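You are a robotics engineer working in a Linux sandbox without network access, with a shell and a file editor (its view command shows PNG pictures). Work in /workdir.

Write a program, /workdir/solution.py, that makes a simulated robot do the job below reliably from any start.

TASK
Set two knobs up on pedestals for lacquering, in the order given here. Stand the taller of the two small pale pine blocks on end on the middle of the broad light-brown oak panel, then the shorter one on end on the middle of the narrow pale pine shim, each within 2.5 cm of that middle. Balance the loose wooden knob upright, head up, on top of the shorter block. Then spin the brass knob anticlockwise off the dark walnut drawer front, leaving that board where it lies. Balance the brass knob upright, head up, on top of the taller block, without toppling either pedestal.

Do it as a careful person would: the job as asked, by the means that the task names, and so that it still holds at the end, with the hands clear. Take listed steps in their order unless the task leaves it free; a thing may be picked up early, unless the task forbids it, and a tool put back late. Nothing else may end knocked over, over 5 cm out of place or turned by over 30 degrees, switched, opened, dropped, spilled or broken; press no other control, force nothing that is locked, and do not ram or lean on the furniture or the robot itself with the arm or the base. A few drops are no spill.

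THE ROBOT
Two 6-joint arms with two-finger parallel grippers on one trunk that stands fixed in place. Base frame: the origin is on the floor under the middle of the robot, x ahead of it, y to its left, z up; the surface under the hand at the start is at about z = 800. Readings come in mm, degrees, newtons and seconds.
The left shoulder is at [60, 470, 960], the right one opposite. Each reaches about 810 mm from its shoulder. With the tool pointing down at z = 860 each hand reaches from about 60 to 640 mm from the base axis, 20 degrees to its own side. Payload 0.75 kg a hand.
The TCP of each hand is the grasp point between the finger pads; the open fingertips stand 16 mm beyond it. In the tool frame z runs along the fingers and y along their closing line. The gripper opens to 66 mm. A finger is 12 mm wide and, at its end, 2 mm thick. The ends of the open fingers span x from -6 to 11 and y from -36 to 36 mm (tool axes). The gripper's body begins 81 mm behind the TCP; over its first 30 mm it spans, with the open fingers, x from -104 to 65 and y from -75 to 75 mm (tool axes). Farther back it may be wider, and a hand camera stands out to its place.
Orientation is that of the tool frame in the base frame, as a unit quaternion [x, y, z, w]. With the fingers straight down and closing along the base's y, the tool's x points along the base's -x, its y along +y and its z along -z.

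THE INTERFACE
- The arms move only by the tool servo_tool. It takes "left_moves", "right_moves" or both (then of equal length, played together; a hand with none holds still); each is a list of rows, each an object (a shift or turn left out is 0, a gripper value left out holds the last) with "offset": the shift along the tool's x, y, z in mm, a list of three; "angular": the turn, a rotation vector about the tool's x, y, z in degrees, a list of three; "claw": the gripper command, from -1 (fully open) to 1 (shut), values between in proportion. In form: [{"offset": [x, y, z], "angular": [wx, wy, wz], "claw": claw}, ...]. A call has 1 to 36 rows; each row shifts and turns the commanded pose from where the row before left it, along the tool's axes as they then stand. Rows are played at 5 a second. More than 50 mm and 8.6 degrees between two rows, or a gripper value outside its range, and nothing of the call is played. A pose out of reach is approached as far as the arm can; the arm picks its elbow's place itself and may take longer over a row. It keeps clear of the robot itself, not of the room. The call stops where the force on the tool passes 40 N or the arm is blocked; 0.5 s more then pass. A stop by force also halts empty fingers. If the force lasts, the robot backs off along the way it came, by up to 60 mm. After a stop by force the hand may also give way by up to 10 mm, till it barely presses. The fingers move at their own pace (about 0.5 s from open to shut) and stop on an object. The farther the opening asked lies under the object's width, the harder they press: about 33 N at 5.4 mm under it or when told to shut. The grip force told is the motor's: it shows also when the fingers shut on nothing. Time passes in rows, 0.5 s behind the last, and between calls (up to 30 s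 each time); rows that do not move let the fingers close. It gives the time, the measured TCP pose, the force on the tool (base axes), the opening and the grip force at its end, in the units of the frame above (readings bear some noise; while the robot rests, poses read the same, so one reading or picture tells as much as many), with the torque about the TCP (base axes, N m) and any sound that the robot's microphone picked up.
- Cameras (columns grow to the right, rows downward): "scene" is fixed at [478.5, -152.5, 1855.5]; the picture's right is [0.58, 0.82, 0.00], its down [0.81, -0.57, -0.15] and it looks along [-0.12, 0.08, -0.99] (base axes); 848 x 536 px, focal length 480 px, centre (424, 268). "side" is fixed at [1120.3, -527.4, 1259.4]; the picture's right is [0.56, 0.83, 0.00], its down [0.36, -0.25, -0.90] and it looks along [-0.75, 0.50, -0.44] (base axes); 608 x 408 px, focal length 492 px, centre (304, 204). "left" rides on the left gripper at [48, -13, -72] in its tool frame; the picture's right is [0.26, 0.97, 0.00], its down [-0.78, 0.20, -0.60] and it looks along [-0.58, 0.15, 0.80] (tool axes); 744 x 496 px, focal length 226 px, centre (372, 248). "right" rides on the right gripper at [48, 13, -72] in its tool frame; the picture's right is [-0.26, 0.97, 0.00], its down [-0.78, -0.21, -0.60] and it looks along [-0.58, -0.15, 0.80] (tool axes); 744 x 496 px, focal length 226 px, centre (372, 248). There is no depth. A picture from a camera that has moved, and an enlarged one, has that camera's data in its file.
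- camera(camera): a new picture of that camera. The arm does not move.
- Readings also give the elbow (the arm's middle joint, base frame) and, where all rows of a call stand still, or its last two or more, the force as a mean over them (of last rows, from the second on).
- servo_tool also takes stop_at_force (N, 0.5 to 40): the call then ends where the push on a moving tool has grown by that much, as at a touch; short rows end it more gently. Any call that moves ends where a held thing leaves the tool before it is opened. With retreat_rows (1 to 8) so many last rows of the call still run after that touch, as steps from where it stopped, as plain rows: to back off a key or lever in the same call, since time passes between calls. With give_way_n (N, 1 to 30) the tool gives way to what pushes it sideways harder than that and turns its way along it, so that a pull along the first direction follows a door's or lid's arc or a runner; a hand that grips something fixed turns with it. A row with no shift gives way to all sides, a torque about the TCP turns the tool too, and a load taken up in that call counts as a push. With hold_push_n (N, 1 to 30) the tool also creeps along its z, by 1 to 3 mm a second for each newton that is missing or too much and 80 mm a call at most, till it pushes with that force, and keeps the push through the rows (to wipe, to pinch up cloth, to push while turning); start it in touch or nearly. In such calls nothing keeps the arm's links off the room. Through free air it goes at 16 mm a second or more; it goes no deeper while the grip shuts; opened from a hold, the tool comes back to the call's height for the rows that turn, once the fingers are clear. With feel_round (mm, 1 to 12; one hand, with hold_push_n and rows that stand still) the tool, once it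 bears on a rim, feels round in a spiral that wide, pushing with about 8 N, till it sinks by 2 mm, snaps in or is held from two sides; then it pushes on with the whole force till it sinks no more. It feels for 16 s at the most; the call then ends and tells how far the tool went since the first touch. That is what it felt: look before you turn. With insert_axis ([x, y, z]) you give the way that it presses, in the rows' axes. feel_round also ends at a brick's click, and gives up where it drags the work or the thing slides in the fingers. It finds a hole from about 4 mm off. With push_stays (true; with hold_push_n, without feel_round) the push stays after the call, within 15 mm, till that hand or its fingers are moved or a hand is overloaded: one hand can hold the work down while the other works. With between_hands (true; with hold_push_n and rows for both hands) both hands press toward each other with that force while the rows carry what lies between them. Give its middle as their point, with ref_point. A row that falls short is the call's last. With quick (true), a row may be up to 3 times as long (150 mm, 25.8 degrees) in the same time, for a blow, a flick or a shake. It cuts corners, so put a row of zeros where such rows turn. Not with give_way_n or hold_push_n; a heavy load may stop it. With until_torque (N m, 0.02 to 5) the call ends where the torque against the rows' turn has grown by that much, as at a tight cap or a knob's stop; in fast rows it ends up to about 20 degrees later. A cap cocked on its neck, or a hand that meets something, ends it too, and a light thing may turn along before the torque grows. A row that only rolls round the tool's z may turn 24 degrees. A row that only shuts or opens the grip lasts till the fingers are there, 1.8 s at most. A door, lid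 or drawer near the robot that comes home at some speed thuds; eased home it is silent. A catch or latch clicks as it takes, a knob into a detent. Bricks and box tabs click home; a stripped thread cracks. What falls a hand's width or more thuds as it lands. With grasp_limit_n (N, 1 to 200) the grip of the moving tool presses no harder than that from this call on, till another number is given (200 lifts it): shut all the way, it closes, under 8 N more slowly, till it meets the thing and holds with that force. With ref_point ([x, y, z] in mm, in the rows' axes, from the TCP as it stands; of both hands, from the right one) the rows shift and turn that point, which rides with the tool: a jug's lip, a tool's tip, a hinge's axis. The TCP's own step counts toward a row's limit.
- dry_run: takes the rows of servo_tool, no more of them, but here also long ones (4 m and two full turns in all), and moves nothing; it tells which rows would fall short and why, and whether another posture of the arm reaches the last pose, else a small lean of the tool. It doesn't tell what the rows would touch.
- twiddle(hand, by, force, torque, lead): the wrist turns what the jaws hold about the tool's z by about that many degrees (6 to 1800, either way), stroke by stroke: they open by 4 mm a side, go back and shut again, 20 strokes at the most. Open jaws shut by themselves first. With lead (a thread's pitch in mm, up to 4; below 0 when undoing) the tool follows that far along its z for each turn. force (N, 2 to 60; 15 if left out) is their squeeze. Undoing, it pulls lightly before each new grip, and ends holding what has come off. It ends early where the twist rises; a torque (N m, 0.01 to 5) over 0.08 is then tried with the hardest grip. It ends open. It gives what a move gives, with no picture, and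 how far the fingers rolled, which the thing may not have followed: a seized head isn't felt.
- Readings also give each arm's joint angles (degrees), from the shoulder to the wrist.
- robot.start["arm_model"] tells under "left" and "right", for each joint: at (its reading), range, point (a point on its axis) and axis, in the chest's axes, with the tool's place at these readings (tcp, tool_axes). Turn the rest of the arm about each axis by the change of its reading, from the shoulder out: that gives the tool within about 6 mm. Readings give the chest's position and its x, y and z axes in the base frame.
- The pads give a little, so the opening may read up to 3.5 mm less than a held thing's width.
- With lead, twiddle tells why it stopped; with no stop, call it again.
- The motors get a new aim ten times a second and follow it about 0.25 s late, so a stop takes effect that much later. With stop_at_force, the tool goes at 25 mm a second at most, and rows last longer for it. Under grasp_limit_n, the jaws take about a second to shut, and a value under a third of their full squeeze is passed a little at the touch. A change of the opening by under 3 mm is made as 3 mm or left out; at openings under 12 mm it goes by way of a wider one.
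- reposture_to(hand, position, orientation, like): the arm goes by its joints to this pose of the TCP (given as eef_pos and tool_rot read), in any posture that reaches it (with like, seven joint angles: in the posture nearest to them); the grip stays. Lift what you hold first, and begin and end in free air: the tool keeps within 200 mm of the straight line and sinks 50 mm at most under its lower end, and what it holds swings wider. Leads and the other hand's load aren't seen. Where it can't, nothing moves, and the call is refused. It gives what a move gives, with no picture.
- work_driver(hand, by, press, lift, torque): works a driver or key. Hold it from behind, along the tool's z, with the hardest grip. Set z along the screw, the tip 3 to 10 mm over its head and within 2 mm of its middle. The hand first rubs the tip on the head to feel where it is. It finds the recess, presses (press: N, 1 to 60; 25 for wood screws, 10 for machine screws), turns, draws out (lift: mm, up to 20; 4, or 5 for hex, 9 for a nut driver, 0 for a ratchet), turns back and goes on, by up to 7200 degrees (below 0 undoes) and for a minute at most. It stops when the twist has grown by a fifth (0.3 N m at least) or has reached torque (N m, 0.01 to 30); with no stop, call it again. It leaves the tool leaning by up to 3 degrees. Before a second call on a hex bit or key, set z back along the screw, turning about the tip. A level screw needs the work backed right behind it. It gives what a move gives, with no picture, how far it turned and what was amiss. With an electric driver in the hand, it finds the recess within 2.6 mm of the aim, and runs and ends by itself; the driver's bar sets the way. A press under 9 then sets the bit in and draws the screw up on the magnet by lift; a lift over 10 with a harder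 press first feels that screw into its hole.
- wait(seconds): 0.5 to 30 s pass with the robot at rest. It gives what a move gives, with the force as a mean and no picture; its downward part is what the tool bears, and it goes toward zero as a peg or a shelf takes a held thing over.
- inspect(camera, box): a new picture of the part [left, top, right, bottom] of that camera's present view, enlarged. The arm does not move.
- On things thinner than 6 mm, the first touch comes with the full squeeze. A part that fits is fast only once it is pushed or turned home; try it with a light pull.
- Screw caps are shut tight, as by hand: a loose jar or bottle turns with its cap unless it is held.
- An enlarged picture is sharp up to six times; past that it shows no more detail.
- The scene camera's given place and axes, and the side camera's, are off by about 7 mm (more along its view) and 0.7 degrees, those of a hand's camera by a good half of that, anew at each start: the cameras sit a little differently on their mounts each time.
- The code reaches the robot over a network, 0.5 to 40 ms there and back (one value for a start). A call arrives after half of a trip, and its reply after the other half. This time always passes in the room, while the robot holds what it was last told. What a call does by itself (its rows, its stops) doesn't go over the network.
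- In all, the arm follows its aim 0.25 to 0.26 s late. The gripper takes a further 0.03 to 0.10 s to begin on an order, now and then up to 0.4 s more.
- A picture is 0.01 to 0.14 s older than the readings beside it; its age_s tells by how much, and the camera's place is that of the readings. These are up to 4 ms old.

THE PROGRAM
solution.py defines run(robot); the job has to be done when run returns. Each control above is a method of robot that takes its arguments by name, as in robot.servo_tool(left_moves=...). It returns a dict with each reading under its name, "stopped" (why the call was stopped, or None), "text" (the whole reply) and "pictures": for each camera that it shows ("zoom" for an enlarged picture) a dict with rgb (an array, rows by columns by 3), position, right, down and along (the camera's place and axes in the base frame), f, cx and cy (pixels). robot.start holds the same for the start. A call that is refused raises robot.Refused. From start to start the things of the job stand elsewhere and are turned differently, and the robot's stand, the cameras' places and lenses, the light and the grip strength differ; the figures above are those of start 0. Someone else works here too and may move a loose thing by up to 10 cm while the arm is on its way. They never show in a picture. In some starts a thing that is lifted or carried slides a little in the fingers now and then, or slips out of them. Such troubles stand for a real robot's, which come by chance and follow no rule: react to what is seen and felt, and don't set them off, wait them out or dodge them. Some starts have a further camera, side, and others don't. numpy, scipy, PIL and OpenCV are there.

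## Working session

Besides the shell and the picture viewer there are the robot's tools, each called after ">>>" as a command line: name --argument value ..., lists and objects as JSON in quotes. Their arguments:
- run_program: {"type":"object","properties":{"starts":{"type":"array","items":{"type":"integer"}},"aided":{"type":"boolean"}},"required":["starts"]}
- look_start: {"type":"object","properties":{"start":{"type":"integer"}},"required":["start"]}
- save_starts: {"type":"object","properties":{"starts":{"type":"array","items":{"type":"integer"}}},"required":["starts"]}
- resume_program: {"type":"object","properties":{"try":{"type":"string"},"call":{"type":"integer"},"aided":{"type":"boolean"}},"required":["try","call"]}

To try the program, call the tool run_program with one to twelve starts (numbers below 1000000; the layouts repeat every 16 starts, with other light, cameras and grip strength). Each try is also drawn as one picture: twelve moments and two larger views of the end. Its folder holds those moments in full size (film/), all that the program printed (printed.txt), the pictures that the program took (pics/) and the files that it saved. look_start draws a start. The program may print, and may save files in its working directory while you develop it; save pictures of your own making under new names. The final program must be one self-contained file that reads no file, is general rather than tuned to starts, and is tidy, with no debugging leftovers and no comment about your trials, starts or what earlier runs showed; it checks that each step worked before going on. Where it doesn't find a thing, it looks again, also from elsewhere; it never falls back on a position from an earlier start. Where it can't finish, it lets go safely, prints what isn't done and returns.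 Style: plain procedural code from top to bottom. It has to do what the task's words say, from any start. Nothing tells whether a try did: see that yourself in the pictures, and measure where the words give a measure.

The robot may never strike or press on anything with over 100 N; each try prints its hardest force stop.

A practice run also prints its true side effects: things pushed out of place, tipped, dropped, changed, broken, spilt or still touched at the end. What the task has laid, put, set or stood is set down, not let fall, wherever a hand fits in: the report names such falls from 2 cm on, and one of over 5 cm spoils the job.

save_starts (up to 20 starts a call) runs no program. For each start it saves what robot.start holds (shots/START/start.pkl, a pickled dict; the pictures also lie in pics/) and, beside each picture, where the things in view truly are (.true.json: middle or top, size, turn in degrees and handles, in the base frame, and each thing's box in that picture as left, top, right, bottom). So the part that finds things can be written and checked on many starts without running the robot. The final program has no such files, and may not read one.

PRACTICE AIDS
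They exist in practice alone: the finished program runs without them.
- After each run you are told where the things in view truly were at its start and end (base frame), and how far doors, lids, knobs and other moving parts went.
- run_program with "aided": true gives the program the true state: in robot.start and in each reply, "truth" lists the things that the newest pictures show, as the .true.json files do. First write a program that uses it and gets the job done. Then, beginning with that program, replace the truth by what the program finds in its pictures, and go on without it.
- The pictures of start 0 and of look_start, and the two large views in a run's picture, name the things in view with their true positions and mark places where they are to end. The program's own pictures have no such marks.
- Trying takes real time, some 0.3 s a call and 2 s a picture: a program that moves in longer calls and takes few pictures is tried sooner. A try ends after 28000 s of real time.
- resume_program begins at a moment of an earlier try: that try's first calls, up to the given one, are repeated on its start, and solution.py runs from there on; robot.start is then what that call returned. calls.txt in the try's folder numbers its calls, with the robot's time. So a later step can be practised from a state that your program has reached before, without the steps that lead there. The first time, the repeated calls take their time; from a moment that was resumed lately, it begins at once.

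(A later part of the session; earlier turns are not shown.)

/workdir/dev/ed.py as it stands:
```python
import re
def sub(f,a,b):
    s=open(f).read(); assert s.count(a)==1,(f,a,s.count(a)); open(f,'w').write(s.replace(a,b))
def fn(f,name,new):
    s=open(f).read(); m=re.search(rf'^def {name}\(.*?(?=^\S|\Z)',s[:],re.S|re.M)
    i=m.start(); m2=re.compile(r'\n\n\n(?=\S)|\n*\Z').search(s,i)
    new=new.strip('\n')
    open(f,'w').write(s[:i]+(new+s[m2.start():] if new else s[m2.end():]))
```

```bash
cd /workdir/dev; ls; wc -l p*.py hooks.py util.py ed.py; cat p1_models.py p2_vision.py
```

```text
build.sh
ed.py
fing.pkl
hooks.py
mounts.pkl
p1_models.py
p2_vision.py
p3_survey.py
p4_plan.py
p5_move.py
p6_job.py
sol.py
t1.py
t10.py
t2.py
t3.py
t4.py
t5.py
t6.py
t7.py
t8.py
t9.py
util.py
v0.py
v1.py
  168 p1_models.py
  215 p2_vision.py
  172 p3_survey.py
  140 p4_plan.py
  146 p5_move.py
  103 p6_job.py
   36 hooks.py
   33 util.py
    8 ed.py
 1021 total
"""Stand two pine blocks on their boards and balance a knob on each.

The scene camera finds the things. The arms' readings are only rough, so each
grasp and each setting down is steered by the hand's camera: the things'
outlines are fitted to its picture, which tells where the fingers truly are.
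Poses are 4 x 4 matrices in mm; a thing's origin is the middle of its foot.
"""
from types import SimpleNamespace

import cv2
import numpy as np
from numpy.linalg import inv, norm
from scipy.spatial import ConvexHull
from scipy.spatial.transform import Rotation


class Setback(Exception):
    """A step did not work; the table has to be looked over anew."""


# ---------------------------------------------------------------- geometry

def pose(at=(0, 0, 0), axes='z', angles=0):
    """A pose from a place and Euler angles in degrees."""
    result = np.eye(4)
    result[:3, :3] = Rotation.from_euler(axes, angles, degrees=True).as_matrix()
    result[:3, 3] = at
    return result


def carry(frame, points):
    """Points given in a frame, expressed in that frame's parent."""
    return np.asarray(points) @ frame[:3, :3].T + frame[:3, 3]


def raised(frame, height):
    return pose((0, 0, height)) @ frame


def nudge(step, pivot):
    """The motion of a shift and a rotation vector (degrees) about a pivot."""
    motion = np.eye(4)
    motion[:3, :3] = Rotation.from_rotvec(step[3:], degrees=True).as_matrix()
    motion[:3, 3] = pivot + step[:3] - motion[:3, :3] @ pivot
    return motion


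def turn_of(frame):
    return Rotation.from_matrix(frame[:3, :3]).as_rotvec(degrees=True)


def lean_of(frame):
    return np.degrees(np.arccos(np.clip(frame[2, 2], -1, 1)))


def bearing(vector):
    return np.degrees(np.arctan2(vector[1], vector[0]))


def apart(a, b):
    """The level distance between two poses."""
    return norm(a[:2, 3] - b[:2, 3])


def block(xs, ys, zs):
    return np.array([(x, y, z) for x in xs for y in ys for z in zs], float)


def rings(profile, sides=24):
    angles = np.arange(sides) * 2 * np.pi / sides
    return np.array([(r * np.cos(a), r * np.sin(a), z) for r, z in profile for a in angles])


def solid(stuff, parts, **more):
    """A body of convex parts: their faces, and points strewn along their edges."""
    faces, samples = [], []
    for corners in parts:
        hull = ConvexHull(corners)
        normals = hull.equations[:, :3]
        faces.append(np.unique(hull.equations.round(5), axis=0))
        for i, neighbours in enumerate(hull.neighbors):
            for k, j in enumerate(neighbours):
                if j > i and normals[i] @ normals[j] < 0.999:
                    a, b = corners[np.delete(hull.simplices[i], k)]
                    count = max(1, round(norm(b - a) / 1.2))
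                    samples += [(a + (n + 0.5) / count * (b - a), (b - a) / count,
                                 normals[i], normals[j]) for n in range(count)]
    return SimpleNamespace(stuff=stuff, parts=parts, corners=np.vstack(parts), faces=faces,
                           edges=np.array(samples), **more)


def cuboid(stuff, length, width, height, leans=(0,), chamfer=1.2):
    size = np.array((length, width, height), float)
    corners = np.vstack([block(*zip(-half, half)) for half in size / 2 - chamfer * (1 - np.eye(3))])
    return solid(stuff, [corners + (0, 0, height / 2)], size=size, leans=leans, round=False)


def knob(stuff, profile):
    """A turned knob from (radius, height) pairs; it stands, lies or rests on its head."""
    radius, rim = max(profile)
    lying = np.degrees(np.arctan2(rim, radius - profile[0][0]))
    return solid(stuff, [rings(profile[:2]), rings(profile[1:])], rim=rim, round=True,
                 size=np.array((2 * radius, 2 * radius, profile[-1][1])), leans=(0, lying, 175))


def finger(side, sections):
    """Part of a finger from sections (z, x from, x to, y from, y to), y from its pad."""
    return solid('black', [np.vstack([block(s[1:3], side * np.array(s[3:]), s[:1])
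                                      for s in sections])])


# ------------------------------------------------------ the things, the robot

TABLE = 800.0
TIP = (16.6, -1.9, 7.8, 0.0, 2.0)
WAIST = (-15.0, -12.95, 14.45, 2.95, 14.9)
ROOT = (-62.0, -32.0, 30.0, 6.0, 50.0)
SHAPES = {
    'tall block': cuboid('pine', 35, 35, 70, leans=(0, 90)),
    'short block': cuboid('pine', 35, 35, 50, leans=(0, 90)),
    'shim': cuboid('pine', 170, 50, 14),
    'panel': cuboid('oak', 200, 140, 16),
    'drawer front': cuboid('walnut', 300, 140, 20),
    'wooden knob': knob('oak', [(10.5, 0), (8.6, 12.5), (18.4, 20), (22.7, 28),
                                (19.3, 36.5), (5, 40)]),
    'brass knob': knob('brass', [(8.7, 0), (7.1, 10.3), (13.8, 16.6), (16.8, 23.1),
                                 (14.3, 30.2), (4, 33)]),
    'finger 1': finger(1, (TIP, WAIST)),
    'finger -1': finger(-1, (TIP, WAIST)),
    'knuckle 1': finger(1, (WAIST, ROOT)),
    'knuckle -1': finger(-1, (WAIST, ROOT)),
    'stand': cuboid('black', 400, 1200, 32),
}
BOARDS = ('drawer front', 'panel', 'shim')
BLOCKS = ('tall block', 'short block')
KNOBS = ('wooden knob', 'brass knob')
STEPS = (('tall block', 'panel'), ('short block', 'shim'),
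         ('wooden knob', 'short block'), ('brass knob', 'tall block'))
SIDES = {'left': 1, 'right': -1}
OPEN = 66.0
FRICTION = np.array((0.2, 1.1, 0.3, 0.3, 0.2, 0.25))  # degrees by which each joint trails


def fingers(tool, gap, parts=('finger', 'knuckle')):
    return {f'{part} {side}': tool @ pose((0, side * gap / 2, 0))
            for part in parts for side in (1, -1)}


def middle(name, frame):
    return carry(frame, (0, 0, SHAPES[name].size[2] / 2))


def top(name, frame):
    return frame @ pose((0, 0, SHAPES[name].size[2]))


def resting(name, spot, yaw=0, lean=0):
    """The pose of a thing whose middle is over a spot and whose lowest point is level with it."""
    frame = pose(axes='ZY', angles=(yaw, lean))
    low = carry(frame, SHAPES[name].corners)[:, 2].min()
    return pose(np.asarray(spot) - (*middle(name, frame)[:2], low)) @ frame


def over(name, frame, points, margin=0.0):
    """Which points lie over a standing thing's footprint, grown by a margin."""
    return (abs(carry(inv(frame), points)[..., :2]) < SHAPES[name].size[:2] / 2 + margin).all(-1)


# ---------------------------------------------------------------- pictures

def view_of(picture, grey=None):
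    """Prepare a picture: its camera, its materials by tint against the table, its edges."""
    camera = pose(picture['position'])
    axes = np.c_[picture['right'], picture['down'], picture['along']]
    camera[:3, :3] = Rotation.from_matrix(axes).as_matrix()
    sharp = cv2.GaussianBlur(picture['rgb'].astype(np.float32), (0, 0), 0.7)
    soft = cv2.GaussianBlur(sharp, (0, 0), 1.0)
    tint = -np.diff(np.log(soft + 4))
    if grey is None:
        grey, pale = np.array((0.02, 0.08)), tint[soft[..., 1] > 70][::7]
        for span in (0.12, 0.06, 0.03):
            grey = np.median(np.vstack([pale[norm(pale - grey, axis=1) < span], grey]), axis=0)
    warm, red = (tint - grey) @ (0.6, 0.8), (tint - grey) @ (0.8, -0.6)
    stuff = {'pine': (warm > 0.10) & (warm < 0.36) & (abs(red) < 0.07),
             'oak': (warm > 0.22) & (warm < 0.55) & (abs(red) < 0.08),
             'walnut': (red > 0.07) & (warm > 0.08),
             'brass': (warm > 0.45) | (warm > 0.2) & (red < -0.05),
             'black': (soft.max(2) < 80) & (red < 0.07)}
    light = np.log(soft + 10)
    mean = light.mean(2, keepdims=True)
    layers = np.dstack([mean, 2 * (light - mean)])
    dx, dy = cv2.Sobel(layers, -1, 1, 0), cv2.Sobel(layers, -1, 0, 1)
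    slope = 250 * np.sqrt(((dx + 1j * dy) ** 2).sum(2))
    edges = cv2.Canny(slope.real.astype(np.int16), slope.imag.astype(np.int16), 30, 60,
                      L2gradient=True) > 0
    return SimpleNamespace(camera=camera, f=picture['f'], sharp=sharp, grey=grey, stuff=stuff,
                           centre=np.array((picture['cx'], picture['cy'])) - 0.5, warm=warm,
                           size=np.array(edges.shape[::-1]), distances={},
                           edges=np.argwhere(edges)[:, ::-1], slants=np.angle(slope[edges]))


def project(view, points):
    seen = carry(inv(view.camera), points)
    return view.centre + view.f * seen[..., :2] / np.maximum(seen[..., 2:], 1.0)


def on_level(view, pixels, height):
    """Where the rays through some pixels meet a level plane."""
    rays = np.c_[(pixels - view.centre) / view.f, np.ones(len(pixels))] @ view.camera[:3, :3].T
    eye = view.camera[:3, 3]
    return eye + rays * (height - eye[2]) / np.minimum(rays[:, 2:], -0.01)


def cells(view, pixels):
    """The rows and columns of the picture that are nearest to some pixels."""
    whole = np.clip(pixels + 0.5, 0, view.size - 1).astype(int)
    return whole[..., 1], whole[..., 0]


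def edge_distances(view, stuff):
    """For 16 directions: how far each pixel is from an edge of that material facing so."""
    if stuff not in view.distances:
        maps = []
        for facing in np.arange(16) * np.pi / 8:
            out = np.array((np.cos(facing), np.sin(facing)))
            edges = view.edges[abs(np.cos(view.slants - facing)) > 0.92]
            for depth in (2.5, 4):
                edges = edges[view.stuff[stuff][cells(view, edges - depth * out)]]
            blank = np.ones(view.size[::-1], np.uint8)
            blank[cells(view, edges)] = 0
            far = np.minimum(cv2.distanceTransform(blank, cv2.DIST_L2, 3), 99)
            maps.append(np.pad(far[1:-1, 1:-1].round().astype(np.uint8), 1, constant_values=12))
        view.distances[stuff] = np.array(maps)
    return view.distances[stuff]


def hidden(eye, points, things):
    """Which points lie behind one of the things."""
    covered = np.zeros(len(points), bool)
    for name, frame in things.items():
        start, ends = carry(inv(frame), eye), carry(inv(frame), points)
        for faces in SHAPES[name].faces:
            a = faces[:, :3] @ start + faces[:, 3] + 0.15
            b = ends @ faces[:, :3].T + faces[:, 3] + 0.15
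            crossing = a / (a - b + 1e-12)
            covered |= (np.where(b < a, crossing, 0).max(1, initial=0)
                        < np.where(b > a, crossing, 1).min(1, initial=1))
    return covered


def outline(view, name, frame, others, most):
    """Points on a thing's visible edges, their outward normals in the picture,
    and which of them belong to its silhouette."""
    eye = view.camera[:3, 3]
    edges = SHAPES[name].edges
    front = (edges[:, 2:] * (carry(inv(frame), eye) - edges[:, :1])).sum(2) > 0
    rim = front[:, 0] != front[:, 1]
    keep = rim | front.all(1) & ((edges[:, 2] * edges[:, 3]).sum(1) < 0.8)
    edges, rim = edges[keep], rim[keep]
    points = carry(frame, edges[:, 0])
    pixels = project(view, points)
    along = project(view, carry(frame, edges[:, 0] + edges[:, 1])) - pixels
    out = project(view, carry(frame, edges[:, 0] + 0.1 * edges[:, 2:].sum(1))) - pixels
    length = norm(along, axis=1) + 1e-9
    normals = along[:, ::-1] * (1, -1) / length[:, None]
    normals *= np.sign((normals * out).sum(1, keepdims=True))
    keep = np.flatnonzero(((pixels > 5) & (pixels < view.size - 6)).all(1))
    spacing = max(3, length[keep].sum() / most)
    keep = keep[np.diff(np.cumsum(length[keep]) // spacing, prepend=0) > 0]
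    keep = keep[~hidden(eye, points[keep], {**others, name: frame})]
    return points[keep], normals[keep], rim[keep]


def likeness(view, name, points, normals, blur):
    """How well each of many placings of an outline lies on the picture's edges."""
    facing = np.round(np.arctan2(normals[:, 1], normals[:, 0]) * 8 / np.pi).astype(int) % 16
    far = edge_distances(view, SHAPES[name].stuff)[(facing, *cells(view, project(view, points)))]
    return (1 / (1 + (far / blur) ** 2)).mean(-1)


def align(view, things, others, pivot, spread):
    """Search for the common motion that lays the things roughly on the picture's edges."""
    outlines = {}
    for name, frame in things.items():
        points, normals, rim = outline(view, name, frame, {**things, **others}, 60)
        if rim.sum() > 5:
            outlines[name] = points[rim], normals[rim], norm(project(view, points).std(0)) ** 0.5
    total = sum(weight for _, _, weight in outlines.values())
    random = np.random.default_rng(0)
    trials = random.normal(size=(3000, 6))
    for blur in (20, 14, 10, 7, 5, 3, 2, 2):
        steps = trials * spread
        turns = Rotation.from_rotvec(-steps[:, 3:], degrees=True).as_matrix()
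        score = -0.003 * (trials ** 2).sum(1)
        for name, (points, normals, weight) in outlines.items():
            moved = (points - pivot) @ turns + pivot + steps[:, None, :3]
            score += weight / total * likeness(view, name, moved, normals, blur)
        best = trials[np.argsort(-score)[:60]]
        a, b, c = best[random.integers(60, size=(3, 1200))]
        trials = np.vstack([best, a + 0.6 * (b - c) + 0.03 * random.normal(size=a.shape)])
    return nudge(best[0] * spread, pivot)


def edges_across(view, stuff, pixels, normals, reach):
    """Edges of a material on short lines across an outline: their offsets and strengths."""
    offsets = np.arange(-reach - 1.5, reach + 1.6, 0.5)
    lines = pixels[:, None] + offsets[:, None] * normals[:, None]
    along = normals[:, None, ::-1] * (1, -1)
    colour = np.mean([cv2.remap(view.sharp, (lines + k * along).astype(np.float32), None,
                                cv2.INTER_LINEAR, borderMode=cv2.BORDER_REPLICATE)
                      for k in range(-2, 3)], axis=0)
    change = (colour[:, 4:] - colour[:, :-4]) / (colour.mean(1, keepdims=True) + 10)
    strength = np.sqrt(change.mean(2) ** 2 + 12 * change.var(2))
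    a, b, c = strength[:, :-2], strength[:, 1:-1], strength[:, 2:]
    inside = view.stuff[stuff][cells(view, lines[:, 3:-3] - 3 * normals[:, None])]
    peak = (b >= a) & (b > c) & (b > 0.02) & inside
    return (offsets[3:-3] + peak * 0.25 * (a - c) / np.minimum(a - 2 * b + c, -1e-9),
            peak * np.minimum(b / 0.12, 1))


def refine(view, things, others, pivot, spread, slack=None):
    """Fit outlines to nearby edges. The things move together by about spread, and each
    on its own by its slack. Gives the common motion, the new poses and, for each thing,
    the share of its visible silhouette that lies on edges."""
    slack = slack or {}
    scale = np.concatenate([spread, *(slack.get(name, np.zeros(6)) for name in things)])
    motion, gone = np.eye(4), np.zeros(len(scale))
    for reach in (6, 4, 2.5, 2):
        effects, found, owners = [], [], []
        for k, (name, frame) in enumerate(things.items(), 1):
            points, normals, rim = outline(view, name, frame, {**things, **others}, 160)
            if rim.sum() < 8:
                continue
            offsets, strengths = edges_across(view, SHAPES[name].stuff, project(view, points),
                                              normals, 2 * reach)
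            seen = carry(inv(view.camera), points)
            unit = np.maximum(1, 0.45 * view.f / seen[:, 2:])
            found.append((offsets / unit, strengths))
            pull = np.c_[normals, -(normals * seen[:, :2]).sum(1) / seen[:, 2]]
            pull = view.f / seen[:, 2:] / unit * pull @ view.camera[:3, :3].T
            effect = np.zeros((len(points), len(things) + 1, 6))
            for slot, about in ((0, pivot), (k, frame[:3, 3])):
                effect[:, slot] = np.c_[pull, np.radians(np.cross(points - about, pull))]
            effects.append(effect.reshape(len(points), -1) * scale)
            owners.append(k * rim)
        if not effects:
            return motion, things, dict.fromkeys(things, 0.0)
        effect, owners = np.vstack(effects), np.concatenate(owners)
        offsets, strengths = np.concatenate(found, axis=1)
        step, each = np.zeros(len(scale)), np.arange(len(effect))
        for width in reach * np.array((1, 0.8, 0.6, 0.5, 0.4)):
            misses = offsets - (effect @ step)[:, None]
            pick = each, (strengths * np.exp(-0.5 * (misses / width) ** 2)).argmax(1)
            weight = (strengths[pick] / (1 + (2 * misses[pick] / width) ** 2) / width) ** 2
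            weight[owners == 0] *= 0.15
            step = np.linalg.solve(effect.T * weight @ effect + np.eye(len(scale)),
                                   effect.T @ (weight * offsets[pick]) - gone)
        gone += step
        common, *own = (step * scale).reshape(-1, 6)
        motion = nudge(common, pivot) @ motion
        things = {name: nudge(common, pivot) @ nudge(alone, frame[:3, 3]) @ frame
                  for alone, (name, frame) in zip(own, things.items())}
    hits = (strengths[pick] > 0.25) & (abs(offsets[pick] - effect @ step) < 1.3)
    return motion, things, {name: hits[owners == k].sum() / max(1, (owners == k).sum())
                            for k, name in enumerate(things, 1)}


def fit(view, things, others, pivot, spread, slack=None):
    """Search roughly, then refine."""
    rough = align(view, things, others, pivot, spread)
    things = {name: rough @ frame for name, frame in things.items()}
    fine, things, shares = refine(view, things, others, pivot, spread, slack)
    return fine @ rough, things, shares


def loose(shift, turn):
    return np.repeat((shift, turn), 3).astype(float)


def sliding(shift, turn):
    return np.array((shift, shift, 0, 0, 0, turn), float)
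```

```bash
cd /workdir/dev; cat p3_survey.py p4_plan.py
```

```text
# ---------------------------------------------------------- finding the things

def surfaces(world, name):
    """What a thing may rest on, as (name, height); None is the table."""
    bearers = () if name in BOARDS else BOARDS + BLOCKS * (name in KNOBS)
    return [(None, TABLE)] + [(other, top(other, world[other])[2, 3]) for other in bearers
                              if other in world and lean_of(world[other]) < 10]


def spots_on(view, name, world, bearer, height, rise):
    """A grid of spots on a surface over which the picture shows the thing's material."""
    mask = view.stuff[SHAPES[name].stuff].astype(np.uint8)
    room = cv2.distanceTransform(cv2.medianBlur(mask, 5), cv2.DIST_L2, 3)
    if name in BOARDS:
        mask = cv2.morphologyEx((room > 3).astype(np.uint8), cv2.MORPH_CLOSE, np.ones((45, 45)))
    else:
        mask = room > 3
    grid = 6 if name in BOARDS else 2.5
    spots = on_level(view, 2 * np.argwhere(mask[::2, ::2])[:, ::-1], height + rise)
    spots = spots[(spots[:, 0] > 190) & (spots[:, 0] < 900) & (abs(spots[:, 1]) < 700)]
    spots = np.unique((spots[:, :2] / grid).round(), axis=0) * grid
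    spots = np.c_[spots, np.full(len(spots), height)]
    if bearer:
        return spots[over(bearer, world[bearer], spots)]
    for other, _ in surfaces(world, name)[1:]:
        spots = spots[~over(other, world[other], spots)]
    return spots


def search(view, name, world):
    """Likely poses of a thing in a picture, for each surface and each way to rest on it."""
    shape = SHAPES[name]
    guesses = []
    for bearer, height in surfaces(world, name):
        for lean in shape.leans:
            rise = middle(name, resting(name, (0, 0, 0), 0, lean))[2]
            spots = spots_on(view, name, world, bearer, height, rise)
            if not len(spots):
                continue
            if shape.round:
                yaws = range(0, 360, 15) if 30 < lean < 150 else [0]
            else:
                yaws = range(0, 180, 4) if name in BOARDS else range(0, 90 + lean, 10)
            centre, tries = np.median(spots, axis=0), []
            for yaw in yaws:
                points, normals, _ = outline(view, name, resting(name, centre, yaw, lean), {}, 50)
                if len(points) > 10:
                    score = likeness(view, name, points + (spots - centre)[:, None], normals, 3)
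                    tries.append((score.max(), resting(name, spots[score.argmax()], yaw, lean)))
            guesses += sorted(tries, key=lambda guess: -guess[0])[:1]
    return [frame for score, frame in guesses if score > 0.4]


def filled(view, name, frame):
    """The share of a thing's image that shows its material."""
    mask = np.zeros(view.size[::-1], np.uint8)
    for part in SHAPES[name].parts:
        corners = project(view, carry(frame, part)).round().astype(np.int32)
        cv2.fillConvexPoly(mask, cv2.convexHull(corners), 1)
    return view.stuff[SHAPES[name].stuff][mask > 0].sum() / max(1, mask.sum())


def sightings(view, name, world):
    """Fitted poses of a thing that lie wholly in a picture, as (merit, name, pose)."""
    found = []
    for guess in search(view, name, world) + ([world[name]] if name in world else []):
        spread = sliding(6, 8)
        if name in KNOBS and lean_of(guess) > 10:
            spread += (0, 0, 1, 6, 6, 0)
        _, fitted, shares = refine(view, {name: guess}, {}, middle(name, guess), spread)
        pixels = project(view, carry(fitted[name], SHAPES[name].corners))
        if name in BOARDS or ((pixels > 0) & (pixels < view.size)).all():
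            merit = shares[name] * min(1, 0.2 + filled(view, name, fitted[name]))
            found.append((merit, name, fitted[name]))
    return found


def enlarged(job, camera, view, spot):
    """An enlarged picture of the surroundings of a spot; None if it is out of view."""
    centre = project(view, spot)
    if ((centre < 0) | (centre > view.size)).any():
        return None
    share = 190 * view.f / norm(spot - view.camera[:3, 3]) / view.size[1]
    size = (view.size * min(share, 1)).round()
    corner = np.clip((centre - size / 2).round(), 0, view.size - size)
    reply = job.robot.inspect(camera=camera, box=[int(v) for v in (*corner, *corner + size)])
    close = view_of(reply['pictures']['zoom'], view.grey)
    close.camera = view.camera
    return close


def patches(view, world):
    """The places of the patches of wood or brass that the boards don't account for."""
    spots = []
    for stuff, board in (('pine', 'shim'), ('oak', 'panel'), ('brass', None)):
        mask = view.stuff[stuff] & ((view.warm < 0.27) == (stuff == 'pine')) & ~view.stuff['black']
        mask = mask.astype(np.uint8)
        if board in world:
            corners = project(view, carry(world[board], SHAPES[board].corners))
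            cv2.fillConvexPoly(mask, cv2.convexHull(corners.round().astype(np.int32)), 0)
        mask = cv2.morphologyEx(mask, cv2.MORPH_OPEN, np.ones((5, 5)))
        spots += list(on_level(view, cv2.connectedComponentsWithStats(mask)[3][1:], TABLE + 30))
    return [spot for spot in spots if 190 < spot[0] < 900 and abs(spot[1]) < 700]


def find_boards(job, view):
    """Find the boards and, by their known sizes, correct the fixed camera's pose."""
    boards = {}
    for name in BOARDS:
        merit, _, frame = max(sightings(view, name, job.world), key=lambda s: s[0],
                              default=(0, name, None))
        trace('board', name, merit)
        if merit > 0.5:
            boards[name] = frame
    motion, boards, _ = refine(view, boards, {}, view.camera[:3, 3],
                               np.array((0, 0, 10, 0.6, 0.6, 0)),
                               dict.fromkeys(boards, sliding(30, 3)))
    view.camera = inv(motion) @ view.camera
    return {name: inv(motion) @ frame for name, frame in boards.items()}


def find_pieces(job, camera, view, found):
    """Add the blocks and knobs that a camera shows, each judged in an enlarged picture."""
    missing = [name for name in BLOCKS + KNOBS if name not in found]
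    world = {**job.world, **found}
    spots = [middle(name, world[name]) for name in missing if name in world] + patches(view, world)
    boards = [middle(name, found[name]) for name in BOARDS if name in found]
    visited, seen, chosen = [], [], {}
    for count, spot in enumerate(spots + boards):
        if count >= len(spots) and len(chosen) == len(missing):
            break
        if any(norm((spot - other)[:2]) < 30 for other in visited):
            continue
        visited.append(spot)
        close = enlarged(job, camera, view, spot)
        if close is None:
            continue
        seen += [sighting for name in missing for sighting in sightings(close, name, world)]
        chosen = {}
        for merit, name, frame in sorted(seen, key=lambda sighting: -sighting[0]):
            taken = any(norm(middle(name, frame) - middle(*other)) < 30
                        for other in {**found, **chosen}.items() if other[0] not in BOARDS)
            if merit > 0.65 and name not in chosen and not taken:
                chosen[name] = frame
    trace('pieces', [(n[:5], round(m, 2), f[:3, 3].round().tolist(), round(lean_of(f))) for m, n, f in sorted(seen, key=lambda s: -s[0]) if m > 0.5])
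    found.update(chosen)


def survey(job):
    """With the arms out of the way, find all the things anew."""
    view = view_of(job.robot.camera(camera='scene')['pictures']['scene'])
    if job.scene is not None:
        view.camera = job.scene
    found = find_boards(job, view)
    job.scene = view.camera
    find_pieces(job, 'scene', view, found)
    for name, base in STEPS[2:]:
        if name in found and base in job.world and base not in found:
            if stands_on({**job.world, **found}, name, base):
                found[base] = job.world[base]
    job.world = found


def stands_on(world, name, base):
    """Whether a thing stands upright near the middle of another's top."""
    if name not in world or base not in world:
        return False
    offset = world[name][:3, 3] - top(base, world[base])[:3, 3]
    return (max(lean_of(world[name]), lean_of(world[base])) < 10 and abs(offset[2]) < 5
            and norm(offset[:2]) < (18 if base in BOARDS else 10))


# ---------------------------------------------------------------- planning

def arm_of(start, hand):
    """The measures of an arm, and what is known of its hand."""
    model = start['arm_model'][hand]
    shoulder, elbow, wrist = np.array(model['point'])[[1, 3, 5]]
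    arm = SimpleNamespace(hand=hand, shoulder=shoulder + start['chest position'],
                          upper=norm(elbow - shoulder), fore=norm(wrist - elbow),
                          palm=norm(model['tcp'] - wrist), error=np.eye(4), mount=None,
                          held=None, hold=None, sag=np.zeros(6))
    take_readings(arm, start)
    arm.command = arm.read
    arm.given_mount = inv(arm.read) @ view_of(start['pictures'][hand]).camera
    return arm


def wrist_of(arm, tool):
    return tool[:3, 3] - arm.palm * tool[:3, 2]


def joints_of(arm, tool):
    """Waist, shoulder, elbow, forearm roll, wrist bend and hand roll, with the elbow up."""
    line = wrist_of(arm, tool) - arm.shoulder
    span = norm(line)
    inner, outer = (np.degrees(np.arccos(min(1, (a * a + span * span - b * b) / (2 * a * span))))
                    for a, b in ((arm.upper, arm.fore), (arm.fore, arm.upper)))
    slope = np.degrees(np.arccos(line[2] / span))
    turn = pose(axes='ZY', angles=(bearing(line), slope + outer)).T @ tool
    return np.array((bearing(line), slope - inner, inner + outer, bearing(turn[:2, 2]),
                     lean_of(turn), bearing(turn[2, :2] * (-1, 1))))


def tool_of(arm, joints):
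    return (pose(arm.shoulder, 'ZY', joints[:2]) @ pose((0, 0, arm.upper), 'y', joints[2])
            @ pose((0, 0, arm.fore), 'ZYZ', joints[3:]) @ pose((0, 0, arm.palm)))


def tool_at(spot, heading, tilt):
    """Fingers closing level, pointing down and by a tilt toward a heading."""
    return pose(spot, 'ZY', (heading, 180 - tilt))


def hover(tool):
    """A pose over a working pose from which the hand's camera sees the work."""
    return raised(tool, 30) @ pose((0, 0, -30))


def strain(arm, tool):
    """How awkward a pose is: a stretched or folded arm, a straight or wound-up wrist."""
    span = norm(wrist_of(arm, tool) - arm.shoulder)
    roll, bend, twist = abs(joints_of(arm, tool)[3:])
    if not (190 < span < 588 and 16 < bend < 120 and max(roll, twist) < 155):
        return np.inf
    return ((max(0, span - 530) / 25) ** 2 + (max(0, 270 - span) / 50) ** 2
            + (max(0, 36 - bend) / 10) ** 2 + (max(0, bend - 100) / 15) ** 2
            + (roll / 130) ** 4 + (twist / 130) ** 4)


def hand_points():
    """Points on the open hand, in its own frame."""
    sections = np.vstack([np.linspace(TIP, WAIST, 5), np.linspace(WAIST, ROOT, 6)])
    one = np.vstack([block(np.linspace(*s[1:3], 4), OPEN / 2 + np.linspace(*s[3:], 3), s[:1])
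                     for s in sections])
    body = block(np.linspace(-104, 65, 11), np.linspace(-75, 75, 11), (-81, -111))
    return np.vstack([one, one * (1, -1, 1), body, block((35, 62), (-25, 0, 25), (-62,))])


HAND = hand_points()


def clearance(points, things):
    """Roughly the least distance of some points from the table, the stand and the things."""
    least = points[:, 2].min() - TABLE
    for name, frame in {**things, 'stand': pose((-27, 0, TABLE))}.items():
        local = carry(inv(frame), points)
        local = local[(abs(local) < SHAPES[name].size * (0.5, 0.5, 1) + 50).all(1)]
        for faces in SHAPES[name].faces:
            least = (local @ faces[:, :3].T + faces[:, 3]).max(1).min(initial=least)
    return least


def without(things, *names):
    return {name: frame for name, frame in things.items() if name not in names}


def cost(job, arm, tool, name):
    """How poor a pose is for taking or leaving a thing; infinite if it won't do."""
    awkward = max(strain(arm, tool), strain(arm, hover(tool)))
    if awkward == np.inf:
        return awkward
    room = clearance(carry(tool, HAND), without(job.world, name))
    return awkward + (max(0, 18 - room) / 6) ** 2 if room > 2 else np.inf


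def grasps(name, frame):
    """Poses of the hand that take a thing, the fingers closing level."""
    shape = SHAPES[name]
    spot = carry(frame, (0, 0, shape.rim if shape.round else shape.size[2] - 10))
    headings = bearing(frame[:2, 0]) + np.arange(0, 360, 15 if shape.round else 90)
    return [tool_at(spot, heading, tilt) @ pose((-2, 0, -4))
            for heading in headings for tilt in range(0, 60, 5)]


def best_place(job, arm, name, hold, spots):
    """The best way to stand a thing that is held so on one of some spots: cost and tool pose."""
    up = hold[:3, 2]
    level = nudge(np.r_[0, 0, 0, Rotation.align_vectors([(0, 0, 1)], [up])[0].as_rotvec(True)],
                  np.zeros(3))
    level = pose(angles=90 - bearing(level[:2, 1])) @ level @ pose(-hold[:3, 3])
    tools = [pose(spot, 'z', bearing(spot - arm.shoulder) + swing) @ level
             for spot in spots for swing in (0, -15, 15, -30, 30, -45, 45, -60, 60)]
    return min(((cost(job, arm, tool, name), tool) for tool in tools), key=lambda way: way[0])


def best_transfer(job, name, frame, spots):
    """The best way to take a thing to one of some spots: cost, arm, grasp and last tool pose."""
    best = (np.inf, None, None, None)
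    for arm in job.arms:
        ends = {}
        for grasp in grasps(name, frame):
            total = cost(job, arm, grasp, name) + ((180 - lean_of(grasp)) / 45) ** 2
            if total < best[0]:
                hold = inv(grasp) @ frame
                key = tuple(hold[:3, 2].round(2))
                if key not in ends:
                    ends[key] = best_place(job, arm, name, hold, spots)
                if total + ends[key][0] < best[0]:
                    best = (total + ends[key][0], arm, grasp, ends[key][1])
    return best


def path(arm, start, end, shares):
    """Poses on a straight line between two, turning as if the joints turned evenly."""
    first, last = joints_of(arm, start), joints_of(arm, end)
    poses = [tool_of(arm, first + share * (last - first)) for share in shares]
    for share, tool in zip(shares, poses):
        tool[:3, 3] = (1 - share) * start[:3, 3] + share * end[:3, 3]
    return poses
```

```bash
cd /workdir/dev; cat p5_move.py p6_job.py hooks.py util.py ed.py build.sh
```

```text
# ------------------------------------------------------------------ moving

def take_readings(arm, reply):
    arm.read = pose(reply[f'{arm.hand}_eef_pos'])
    arm.read[:3, :3] = Rotation.from_quat(reply[f'{arm.hand}_tool_rot']).as_matrix()
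    arm.gap = reply[f'{arm.hand}_finger_gap']
    arm.force = np.array(reply[f'{arm.hand}_force'])


def true_tool(arm):
    return arm.read @ arm.error


def play(job, arm, rows, **options):
    """Play rows; a stop or an emptied hand is a setback."""
    for first in range(0, len(rows), 36):
        reply = job.robot.servo_tool(**{f'{arm.hand}_moves': rows[first:first + 36]}, **options)
        take_readings(arm, reply)
        if reply['stopped']:
            arm.command = arm.read
        if arm.held and arm.gap < 8:
            name, arm.held = arm.held, None
            raise Setback(f'the {name} slipped out of the fingers')
        if reply['stopped']:
            raise Setback(f'the {arm.hand} arm was stopped: {reply["stopped"]}')


def row(step):
    return {'offset': step[:3, 3].tolist(), 'angular': turn_of(step).tolist()}


def commands_for(arm, track):
    """Commands that lead each joint along a track by as much as its friction holds it back."""
    lead = joints_of(arm, arm.command) - track[0]
    commands = [arm.command]
    for before, after in zip(track, track[1:]):
        wanted = arm.sag + FRICTION * np.sign(after - before)
        lead = lead + np.clip(wanted - lead, -5 * abs(after - before), 5 * abs(after - before))
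        commands.append(tool_of(arm, after + lead))
    return commands


def move(job, arm, goal, pace=30.0):
    """Move the true tool straight to a pose, easing in and out; pace is in mm a row."""
    end = goal @ inv(arm.error)
    count = int(1.5 * norm((end - arm.read)[:3, 3]) / pace) + 1
    while True:
        shares = 0.5 - 0.5 * np.cos(np.linspace(0, np.pi, count + 1))
        track = [joints_of(arm, tool) for tool in path(arm, arm.read, end, shares)]
        commands = commands_for(arm, track)
        rows = [row(inv(a) @ b) for a, b in zip(commands, commands[1:])]
        if all(norm(r['offset']) < 49 and norm(r['angular']) < 8.3 for r in rows):
            break
        count += 1
    arm.command = commands[-1]
    play(job, arm, rows + [{}])
    reached = joints_of(arm, arm.read)
    last = reached - track[max(0, count - 4)]
    sliding_on = (abs(last) > 0.5) & (last * (track[-1] - track[-2]) > 0)
    sag = joints_of(arm, arm.command) - reached - FRICTION * np.sign(last)
    trace('move', arm.hand[0], len(rows), goal[:3, 3], 'miss', (true_tool(arm) - goal)[:3, 3], norm(turn_of(inv(goal) @ true_tool(arm))), 'F', arm.force, 'g', arm.gap)
    trace('joints', arm.hand[0], np.sign(last) * sliding_on, joints_of(arm, arm.command) - reached, arm.sag, reached)
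    arm.sag += 0.6 * sliding_on * np.clip(sag - arm.sag, -1, 1)


def travel(job, arm, goal):
    """Go to a pose, rising on the way as far as is needed to pass over everything."""
    points = HAND
    if arm.held:
        points = np.vstack([points, carry(arm.hold, SHAPES[arm.held].edges[::8, 0])])
    things = without(job.world, arm.held)
    start = true_tool(arm)
    shares = np.linspace(0, 1, 8 + int(apart(start, goal) / 20))
    for height in np.arange(min(start[2, 3], goal[2, 3]), TABLE + 320, 10):
        first, last = (raised(tool, max(0, height - tool[2, 3])) for tool in (start, goal))
        if all(clearance(carry(tool, points), things) > 28
               for tool in path(arm, first, last, shares)):
            break
    if first[2, 3] > start[2, 3]:
        move(job, arm, first)
    move(job, arm, last, 30 if arm.held else 45)
    if last[2, 3] > goal[2, 3]:
        move(job, arm, goal)


def park(job, arm):
    side = SIDES[arm.hand]
    goal = tool_at((300, side * 560, TABLE + 230), side * 10, 0)
    if norm((true_tool(arm) - goal)[:3, 3]) > 40:
        travel(job, arm, goal)


def grip(job, arm, gap, **options):
    play(job, arm, [{'claw': float(np.clip(1 - 2 * gap / OPEN, -1, 1))}, {}], **options)


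# ------------------------------------------------------ looking from the hand

def hand_view(job, arm):
    view = view_of(job.robot.camera(camera=arm.hand)['pictures'][arm.hand], arm.grey)
    arm.read = view.camera @ inv(arm.given_mount)
    return view


def find_mount(job, arm):
    """Find how the hand's camera sits on its mount, by the open fingers in its picture."""
    side = SIDES[arm.hand]
    for heading in (-40, -70, -10):
        move(job, arm, tool_at((400, side * 220, TABLE + 220), side * heading, 0), 45)
        view = view_of(job.robot.camera(camera=arm.hand)['pictures'][arm.hand])
        view.camera = arm.given_mount = inv(arm.read) @ view.camera
        motion, _, shares = fit(view, fingers(np.eye(4), arm.gap, ['finger']),
                                fingers(pose((0, 0, 2)), arm.gap, ['knuckle']),
                                view.camera[:3, 3], loose(4, 0.3))
        arm.mount, arm.grey = inv(motion) @ view.camera, view.grey
        trace('mount', arm.hand, (arm.mount - arm.given_mount)[:3, 3], shares)
        if min(shares.values()) > 0.7:
            return


def look(job, arm, target, spread):
    """Find where the hand truly is with respect to a thing, and how it holds its load."""
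    view = hand_view(job, arm)
    riders = fingers(np.eye(4), arm.gap)
    if arm.held:
        view.camera = arm.mount
        _, fitted, shares = fit(view, {arm.held: arm.hold}, riders, np.zeros(3),
                                np.array((3, 1, 3, 3, 7, 3.0)))
        trace('hold', shares, fitted[arm.held][:3, 3], 'moved', (fitted[arm.held] - arm.hold)[:3, 3], turn_of(fitted[arm.held] @ inv(arm.hold)))
        if shares[arm.held] > 0.5:
            arm.hold = fitted[arm.held]
        riders[arm.held] = arm.hold
    tool = true_tool(arm)
    view.camera = tool @ arm.mount
    things = without(job.world, arm.held)
    motion, fitted, shares = fit(view, things, {name: tool @ at for name, at in riders.items()},
                            tool[:3, 3], spread,
                            dict.fromkeys(without(things, target), sliding(1.5, 0.7)))
    show(view, {**fitted, **{name: tool @ at for name, at in riders.items()}})
    error = inv(arm.read) @ inv(motion) @ tool
    trace('look', target, error[:3, 3], turn_of(error), {n[:5]: round(float(s), 2) for n, s in shares.items() if s})
    if shares[target] < 0.55:
        raise Setback(f'the {target} is not where it was')
    arm.error = error


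# ---------------------------------------------------------------- handling

def reach_for(job, arm, name, grasp):
    """Bring the open fingers round a thing, looking at it on the way."""
    travel(job, arm, hover(grasp))
    look(job, arm, name, loose(9, 4))
    move(job, arm, raised(grasp, 32), 15)
    look(job, arm, name, loose(3, 1.5))
    move(job, arm, raised(grasp, 14), 10)
    look(job, arm, name, loose(2, 1))
    for _ in range(5):
        move(job, arm, grasp, 8)
        look(job, arm, name, loose(2, 1))
        miss = (inv(grasp) @ true_tool(arm))[:3, 3]
        trace('AT grasp', miss)
        if norm(miss / (2, 2, 3)) < 1:
            break


def close_on(job, arm, name):
    hold = inv(true_tool(arm)) @ job.world[name]
    grip(job, arm, 0, grasp_limit_n=25)
    trace('closed', arm.gap)
    if abs(arm.gap - SHAPES[name].size[1]) > 8:
        raise Setback(f'the fingers missed the {name}')
    arm.held, arm.hold = name, hold


def upright(arm, tool, spot):
    """The tool pose near a given one at which the held thing stands upright on a spot."""
    up = (tool @ arm.hold)[:3, 2]
    goal = np.eye(4)
    goal[:3, :3] = Rotation.align_vectors([(0, 0, 1)], [up])[0].as_matrix() @ tool[:3, :3]
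    return pose(spot) @ goal @ pose(-arm.hold[:3, 3])


def set_down(job, arm, base, spot, tool):
    name = arm.held
    travel(job, arm, hover(tool))
    look(job, arm, base, loose(9, 4))
    height = 24
    for _ in range(12):
        move(job, arm, raised(upright(arm, tool, spot), height), 10)
        look(job, arm, base, loose(2.5, 1.2))
        foot = true_tool(arm) @ arm.hold
        miss = foot[:3, 3] - spot
        trace('AT foot', height, miss, lean_of(foot))
        aimed = norm(miss[:2]) < (2.5 if miss[2] > 5 else 4) and lean_of(foot) < 3
        if miss[2] > 16:
            height = 10
        elif not aimed:
            height = miss[2] if miss[2] > 6 else 12
        elif miss[2] > 1:
            height = min(height, 0) - 1
        else:
            break
    job.world[name] = resting(name, (*foot[:2, 3], spot[2]), bearing(foot[:2, 0]))
    arm.held = None
    grip(job, arm, arm.gap + 8)
    grip(job, arm, OPEN)
    move(job, arm, hover(true_tool(arm)), 10)
    look(job, arm, name, loose(3, 1.5))


def transfer(job, name, base):
    spot = top(base, job.world[base])[:3, 3]
    total, arm, grasp, tool = best_transfer(job, name, job.world[name], [spot])
    trace('plan', name, total, arm.hand, 180 - lean_of(grasp), joints_of(arm, grasp), joints_of(arm, tool))
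    reach_for(job, arm, name, grasp)
    close_on(job, arm, name)
    move(job, arm, raised(true_tool(arm), 35), 10)
    set_down(job, arm, base, spot, tool)
    park(job, arm)


def unscrew(job):
    name = 'brass knob'
    spot = carry(job.world[name], (0, 0, SHAPES[name].rim + 4))
    arm = min(job.arms, key=lambda arm: norm(spot - arm.shoulder))
    grasp = tool_at(spot, bearing(spot - arm.shoulder), 0)
    reach_for(job, arm, name, grasp)
    for _ in range(6):
        reply = job.robot.twiddle(hand=arm.hand, by=-360, lead=-1)
        print(reply['text'])
        take_readings(arm, reply)
        job.robot.camera(camera=arm.hand)
        if arm.gap < 36:
            break
    move(job, arm, raised(true_tool(arm), 35), 10)
    job.robot.camera(camera=arm.hand)


def run(robot):
    job = SimpleNamespace(robot=robot, world={}, scene=None,
                          arms=[arm_of(robot.start, hand) for hand in SIDES])
    for arm in job.arms:
        find_mount(job, arm)
        park(job, arm)
    survey(job)
    for name, base in STEPS[:3]:
        transfer(job, name, base)
        survey(job)
    unscrew(job)


# ---- development hooks
import pickle as _pickle, time as _time, traceback as _tb
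_LOG = []
_SHOW = []
def _fmt(a):
    if isinstance(a, np.ndarray): return '[' + ' '.join(f'{v:.1f}' for v in a.ravel()) + ']'
    if isinstance(a, (float, np.floating)): return f'{a:.2f}'.rstrip('0').rstrip('.')
    if isinstance(a, dict): return '{' + ' '.join(f'{k}:{_fmt(v)}' for k, v in a.items()) + '}'
    if isinstance(a, (list, tuple)): return '(' + ' '.join(_fmt(v) for v in a) + ')'
    return str(a)
_OUT = [None]
def trace(*a): print(f'#{len(_LOG)}', *[_fmt(x) for x in a], file=_OUT[0], flush=True)
def show(view, things): pass
class _Rec:
    def __init__(s, r): s.r = r; s.start = r.start; s.Refused = r.Refused
    def __getattr__(s, n):
        def f(**k):
            try: r = getattr(s.r, n)(**k)
            except s.Refused as e:
                _LOG.append((n, k, str(e))); trace('REFUSED', n, e); raise
            _LOG.append((n, k, r))
            odd = [l for l in r['text'].split('\n') if not l.startswith(('time_s', 'left_', 'right_', 'chest', 'left joints', 'right joints', 'taken')) and 'of its own' not in l]
            if odd or r['stopped']: trace('TEXT', n, r.get('time_s'), odd, r['stopped'])
            return r
        return f
_run = run
def run(robot):
    t = _time.time(); _OUT[0] = open('trace.txt', 'w')
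    try: _run(_Rec(robot))
    except Exception:
        trace(_tb.format_exc()); raise
    finally:
        _pickle.dump((robot.start, _LOG), open('log.pkl', 'wb'))
        print(f'real {_time.time() - t:.0f} cpu {_time.process_time():.0f}')
import sys,pickle,json,glob,time; sys.path.insert(0,'/workdir/my')
from mont import mont
import sol; from sol import *
NM={'oak panel':'panel','pine shim':'shim','large oak knob':'wooden knob','walnut drawer front':'drawer front','brass knob':'brass knob'}
def truth(L):
    o={}
    for t in L:
        n=NM.get(t['name'])
        if t['name']=='pine block':n='tall block' if max(t['size'])>60 else 'short block'
        if n:o[n]=pose([*t['centre'][:2],t['foot_top_z'][0]],'z',t['yaw'])
    return o
def shot(s):
    d=pickle.load(open(f'/workdir/shots/{s}/start.pkl','rb'));L=[]
    for f in glob.glob(f'/workdir/shots/{s}/pics/*.true.json'):L+=json.load(open(f))['things']
    return d,truth(L)
def draw(view,things,col=(0,255,0),im=None):
    im=np.clip(view.sharp*1.3,0,255).astype(np.uint8) if im is None else im
    for n,f in things.items():
        P=outline(view,n,f,things,300)[0];im[cells(view,project(view,P))]=col
    return im
def fk(m,q):
    T=np.eye(4)
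    for i in range(7):
        T=T@nudge(np.r_[0,0,0,np.array(m['axis'][i])*(q[i]-m['at'][i])],np.array(m['point'][i]))
    E=pose(m['tcp']);E[:3,:3]=Rotation.from_matrix(np.array(m['tool_axes']).T).as_matrix()
    return pose((0,0,960))@T@E
def ik(m,T,q):
    from scipy.optimize import least_squares
    f=lambda q:(lambda D:np.r_[D[:3,3],turn_of(D)*3,q[2]])(inv(T)@fk(m,q))
    return least_squares(f,q).x
def rd(r,h):
    T=pose(r[h+'_eef_pos']);T[:3,:3]=Rotation.from_quat(r[h+'_tool_rot']).as_matrix();return T
def load(run):return pickle.load(open(f'/workdir/runs/{run}/log.pkl','rb'))
import re
def sub(f,a,b):
    s=open(f).read(); assert s.count(a)==1,(f,a,s.count(a)); open(f,'w').write(s.replace(a,b))
def fn(f,name,new):
    s=open(f).read(); m=re.search(rf'^def {name}\(.*?(?=^\S|\Z)',s[:],re.S|re.M)
    i=m.start(); m2=re.compile(r'\n\n\n(?=\S)|\n*\Z').search(s,i)
    new=new.strip('\n')
    open(f,'w').write(s[:i]+(new+s[m2.start():] if new else s[m2.end():]))
#!/bin/sh
cd /workdir/dev; cat p[0-9]_*.py hooks.py > sol.py; cp sol.py ../solution.py
```

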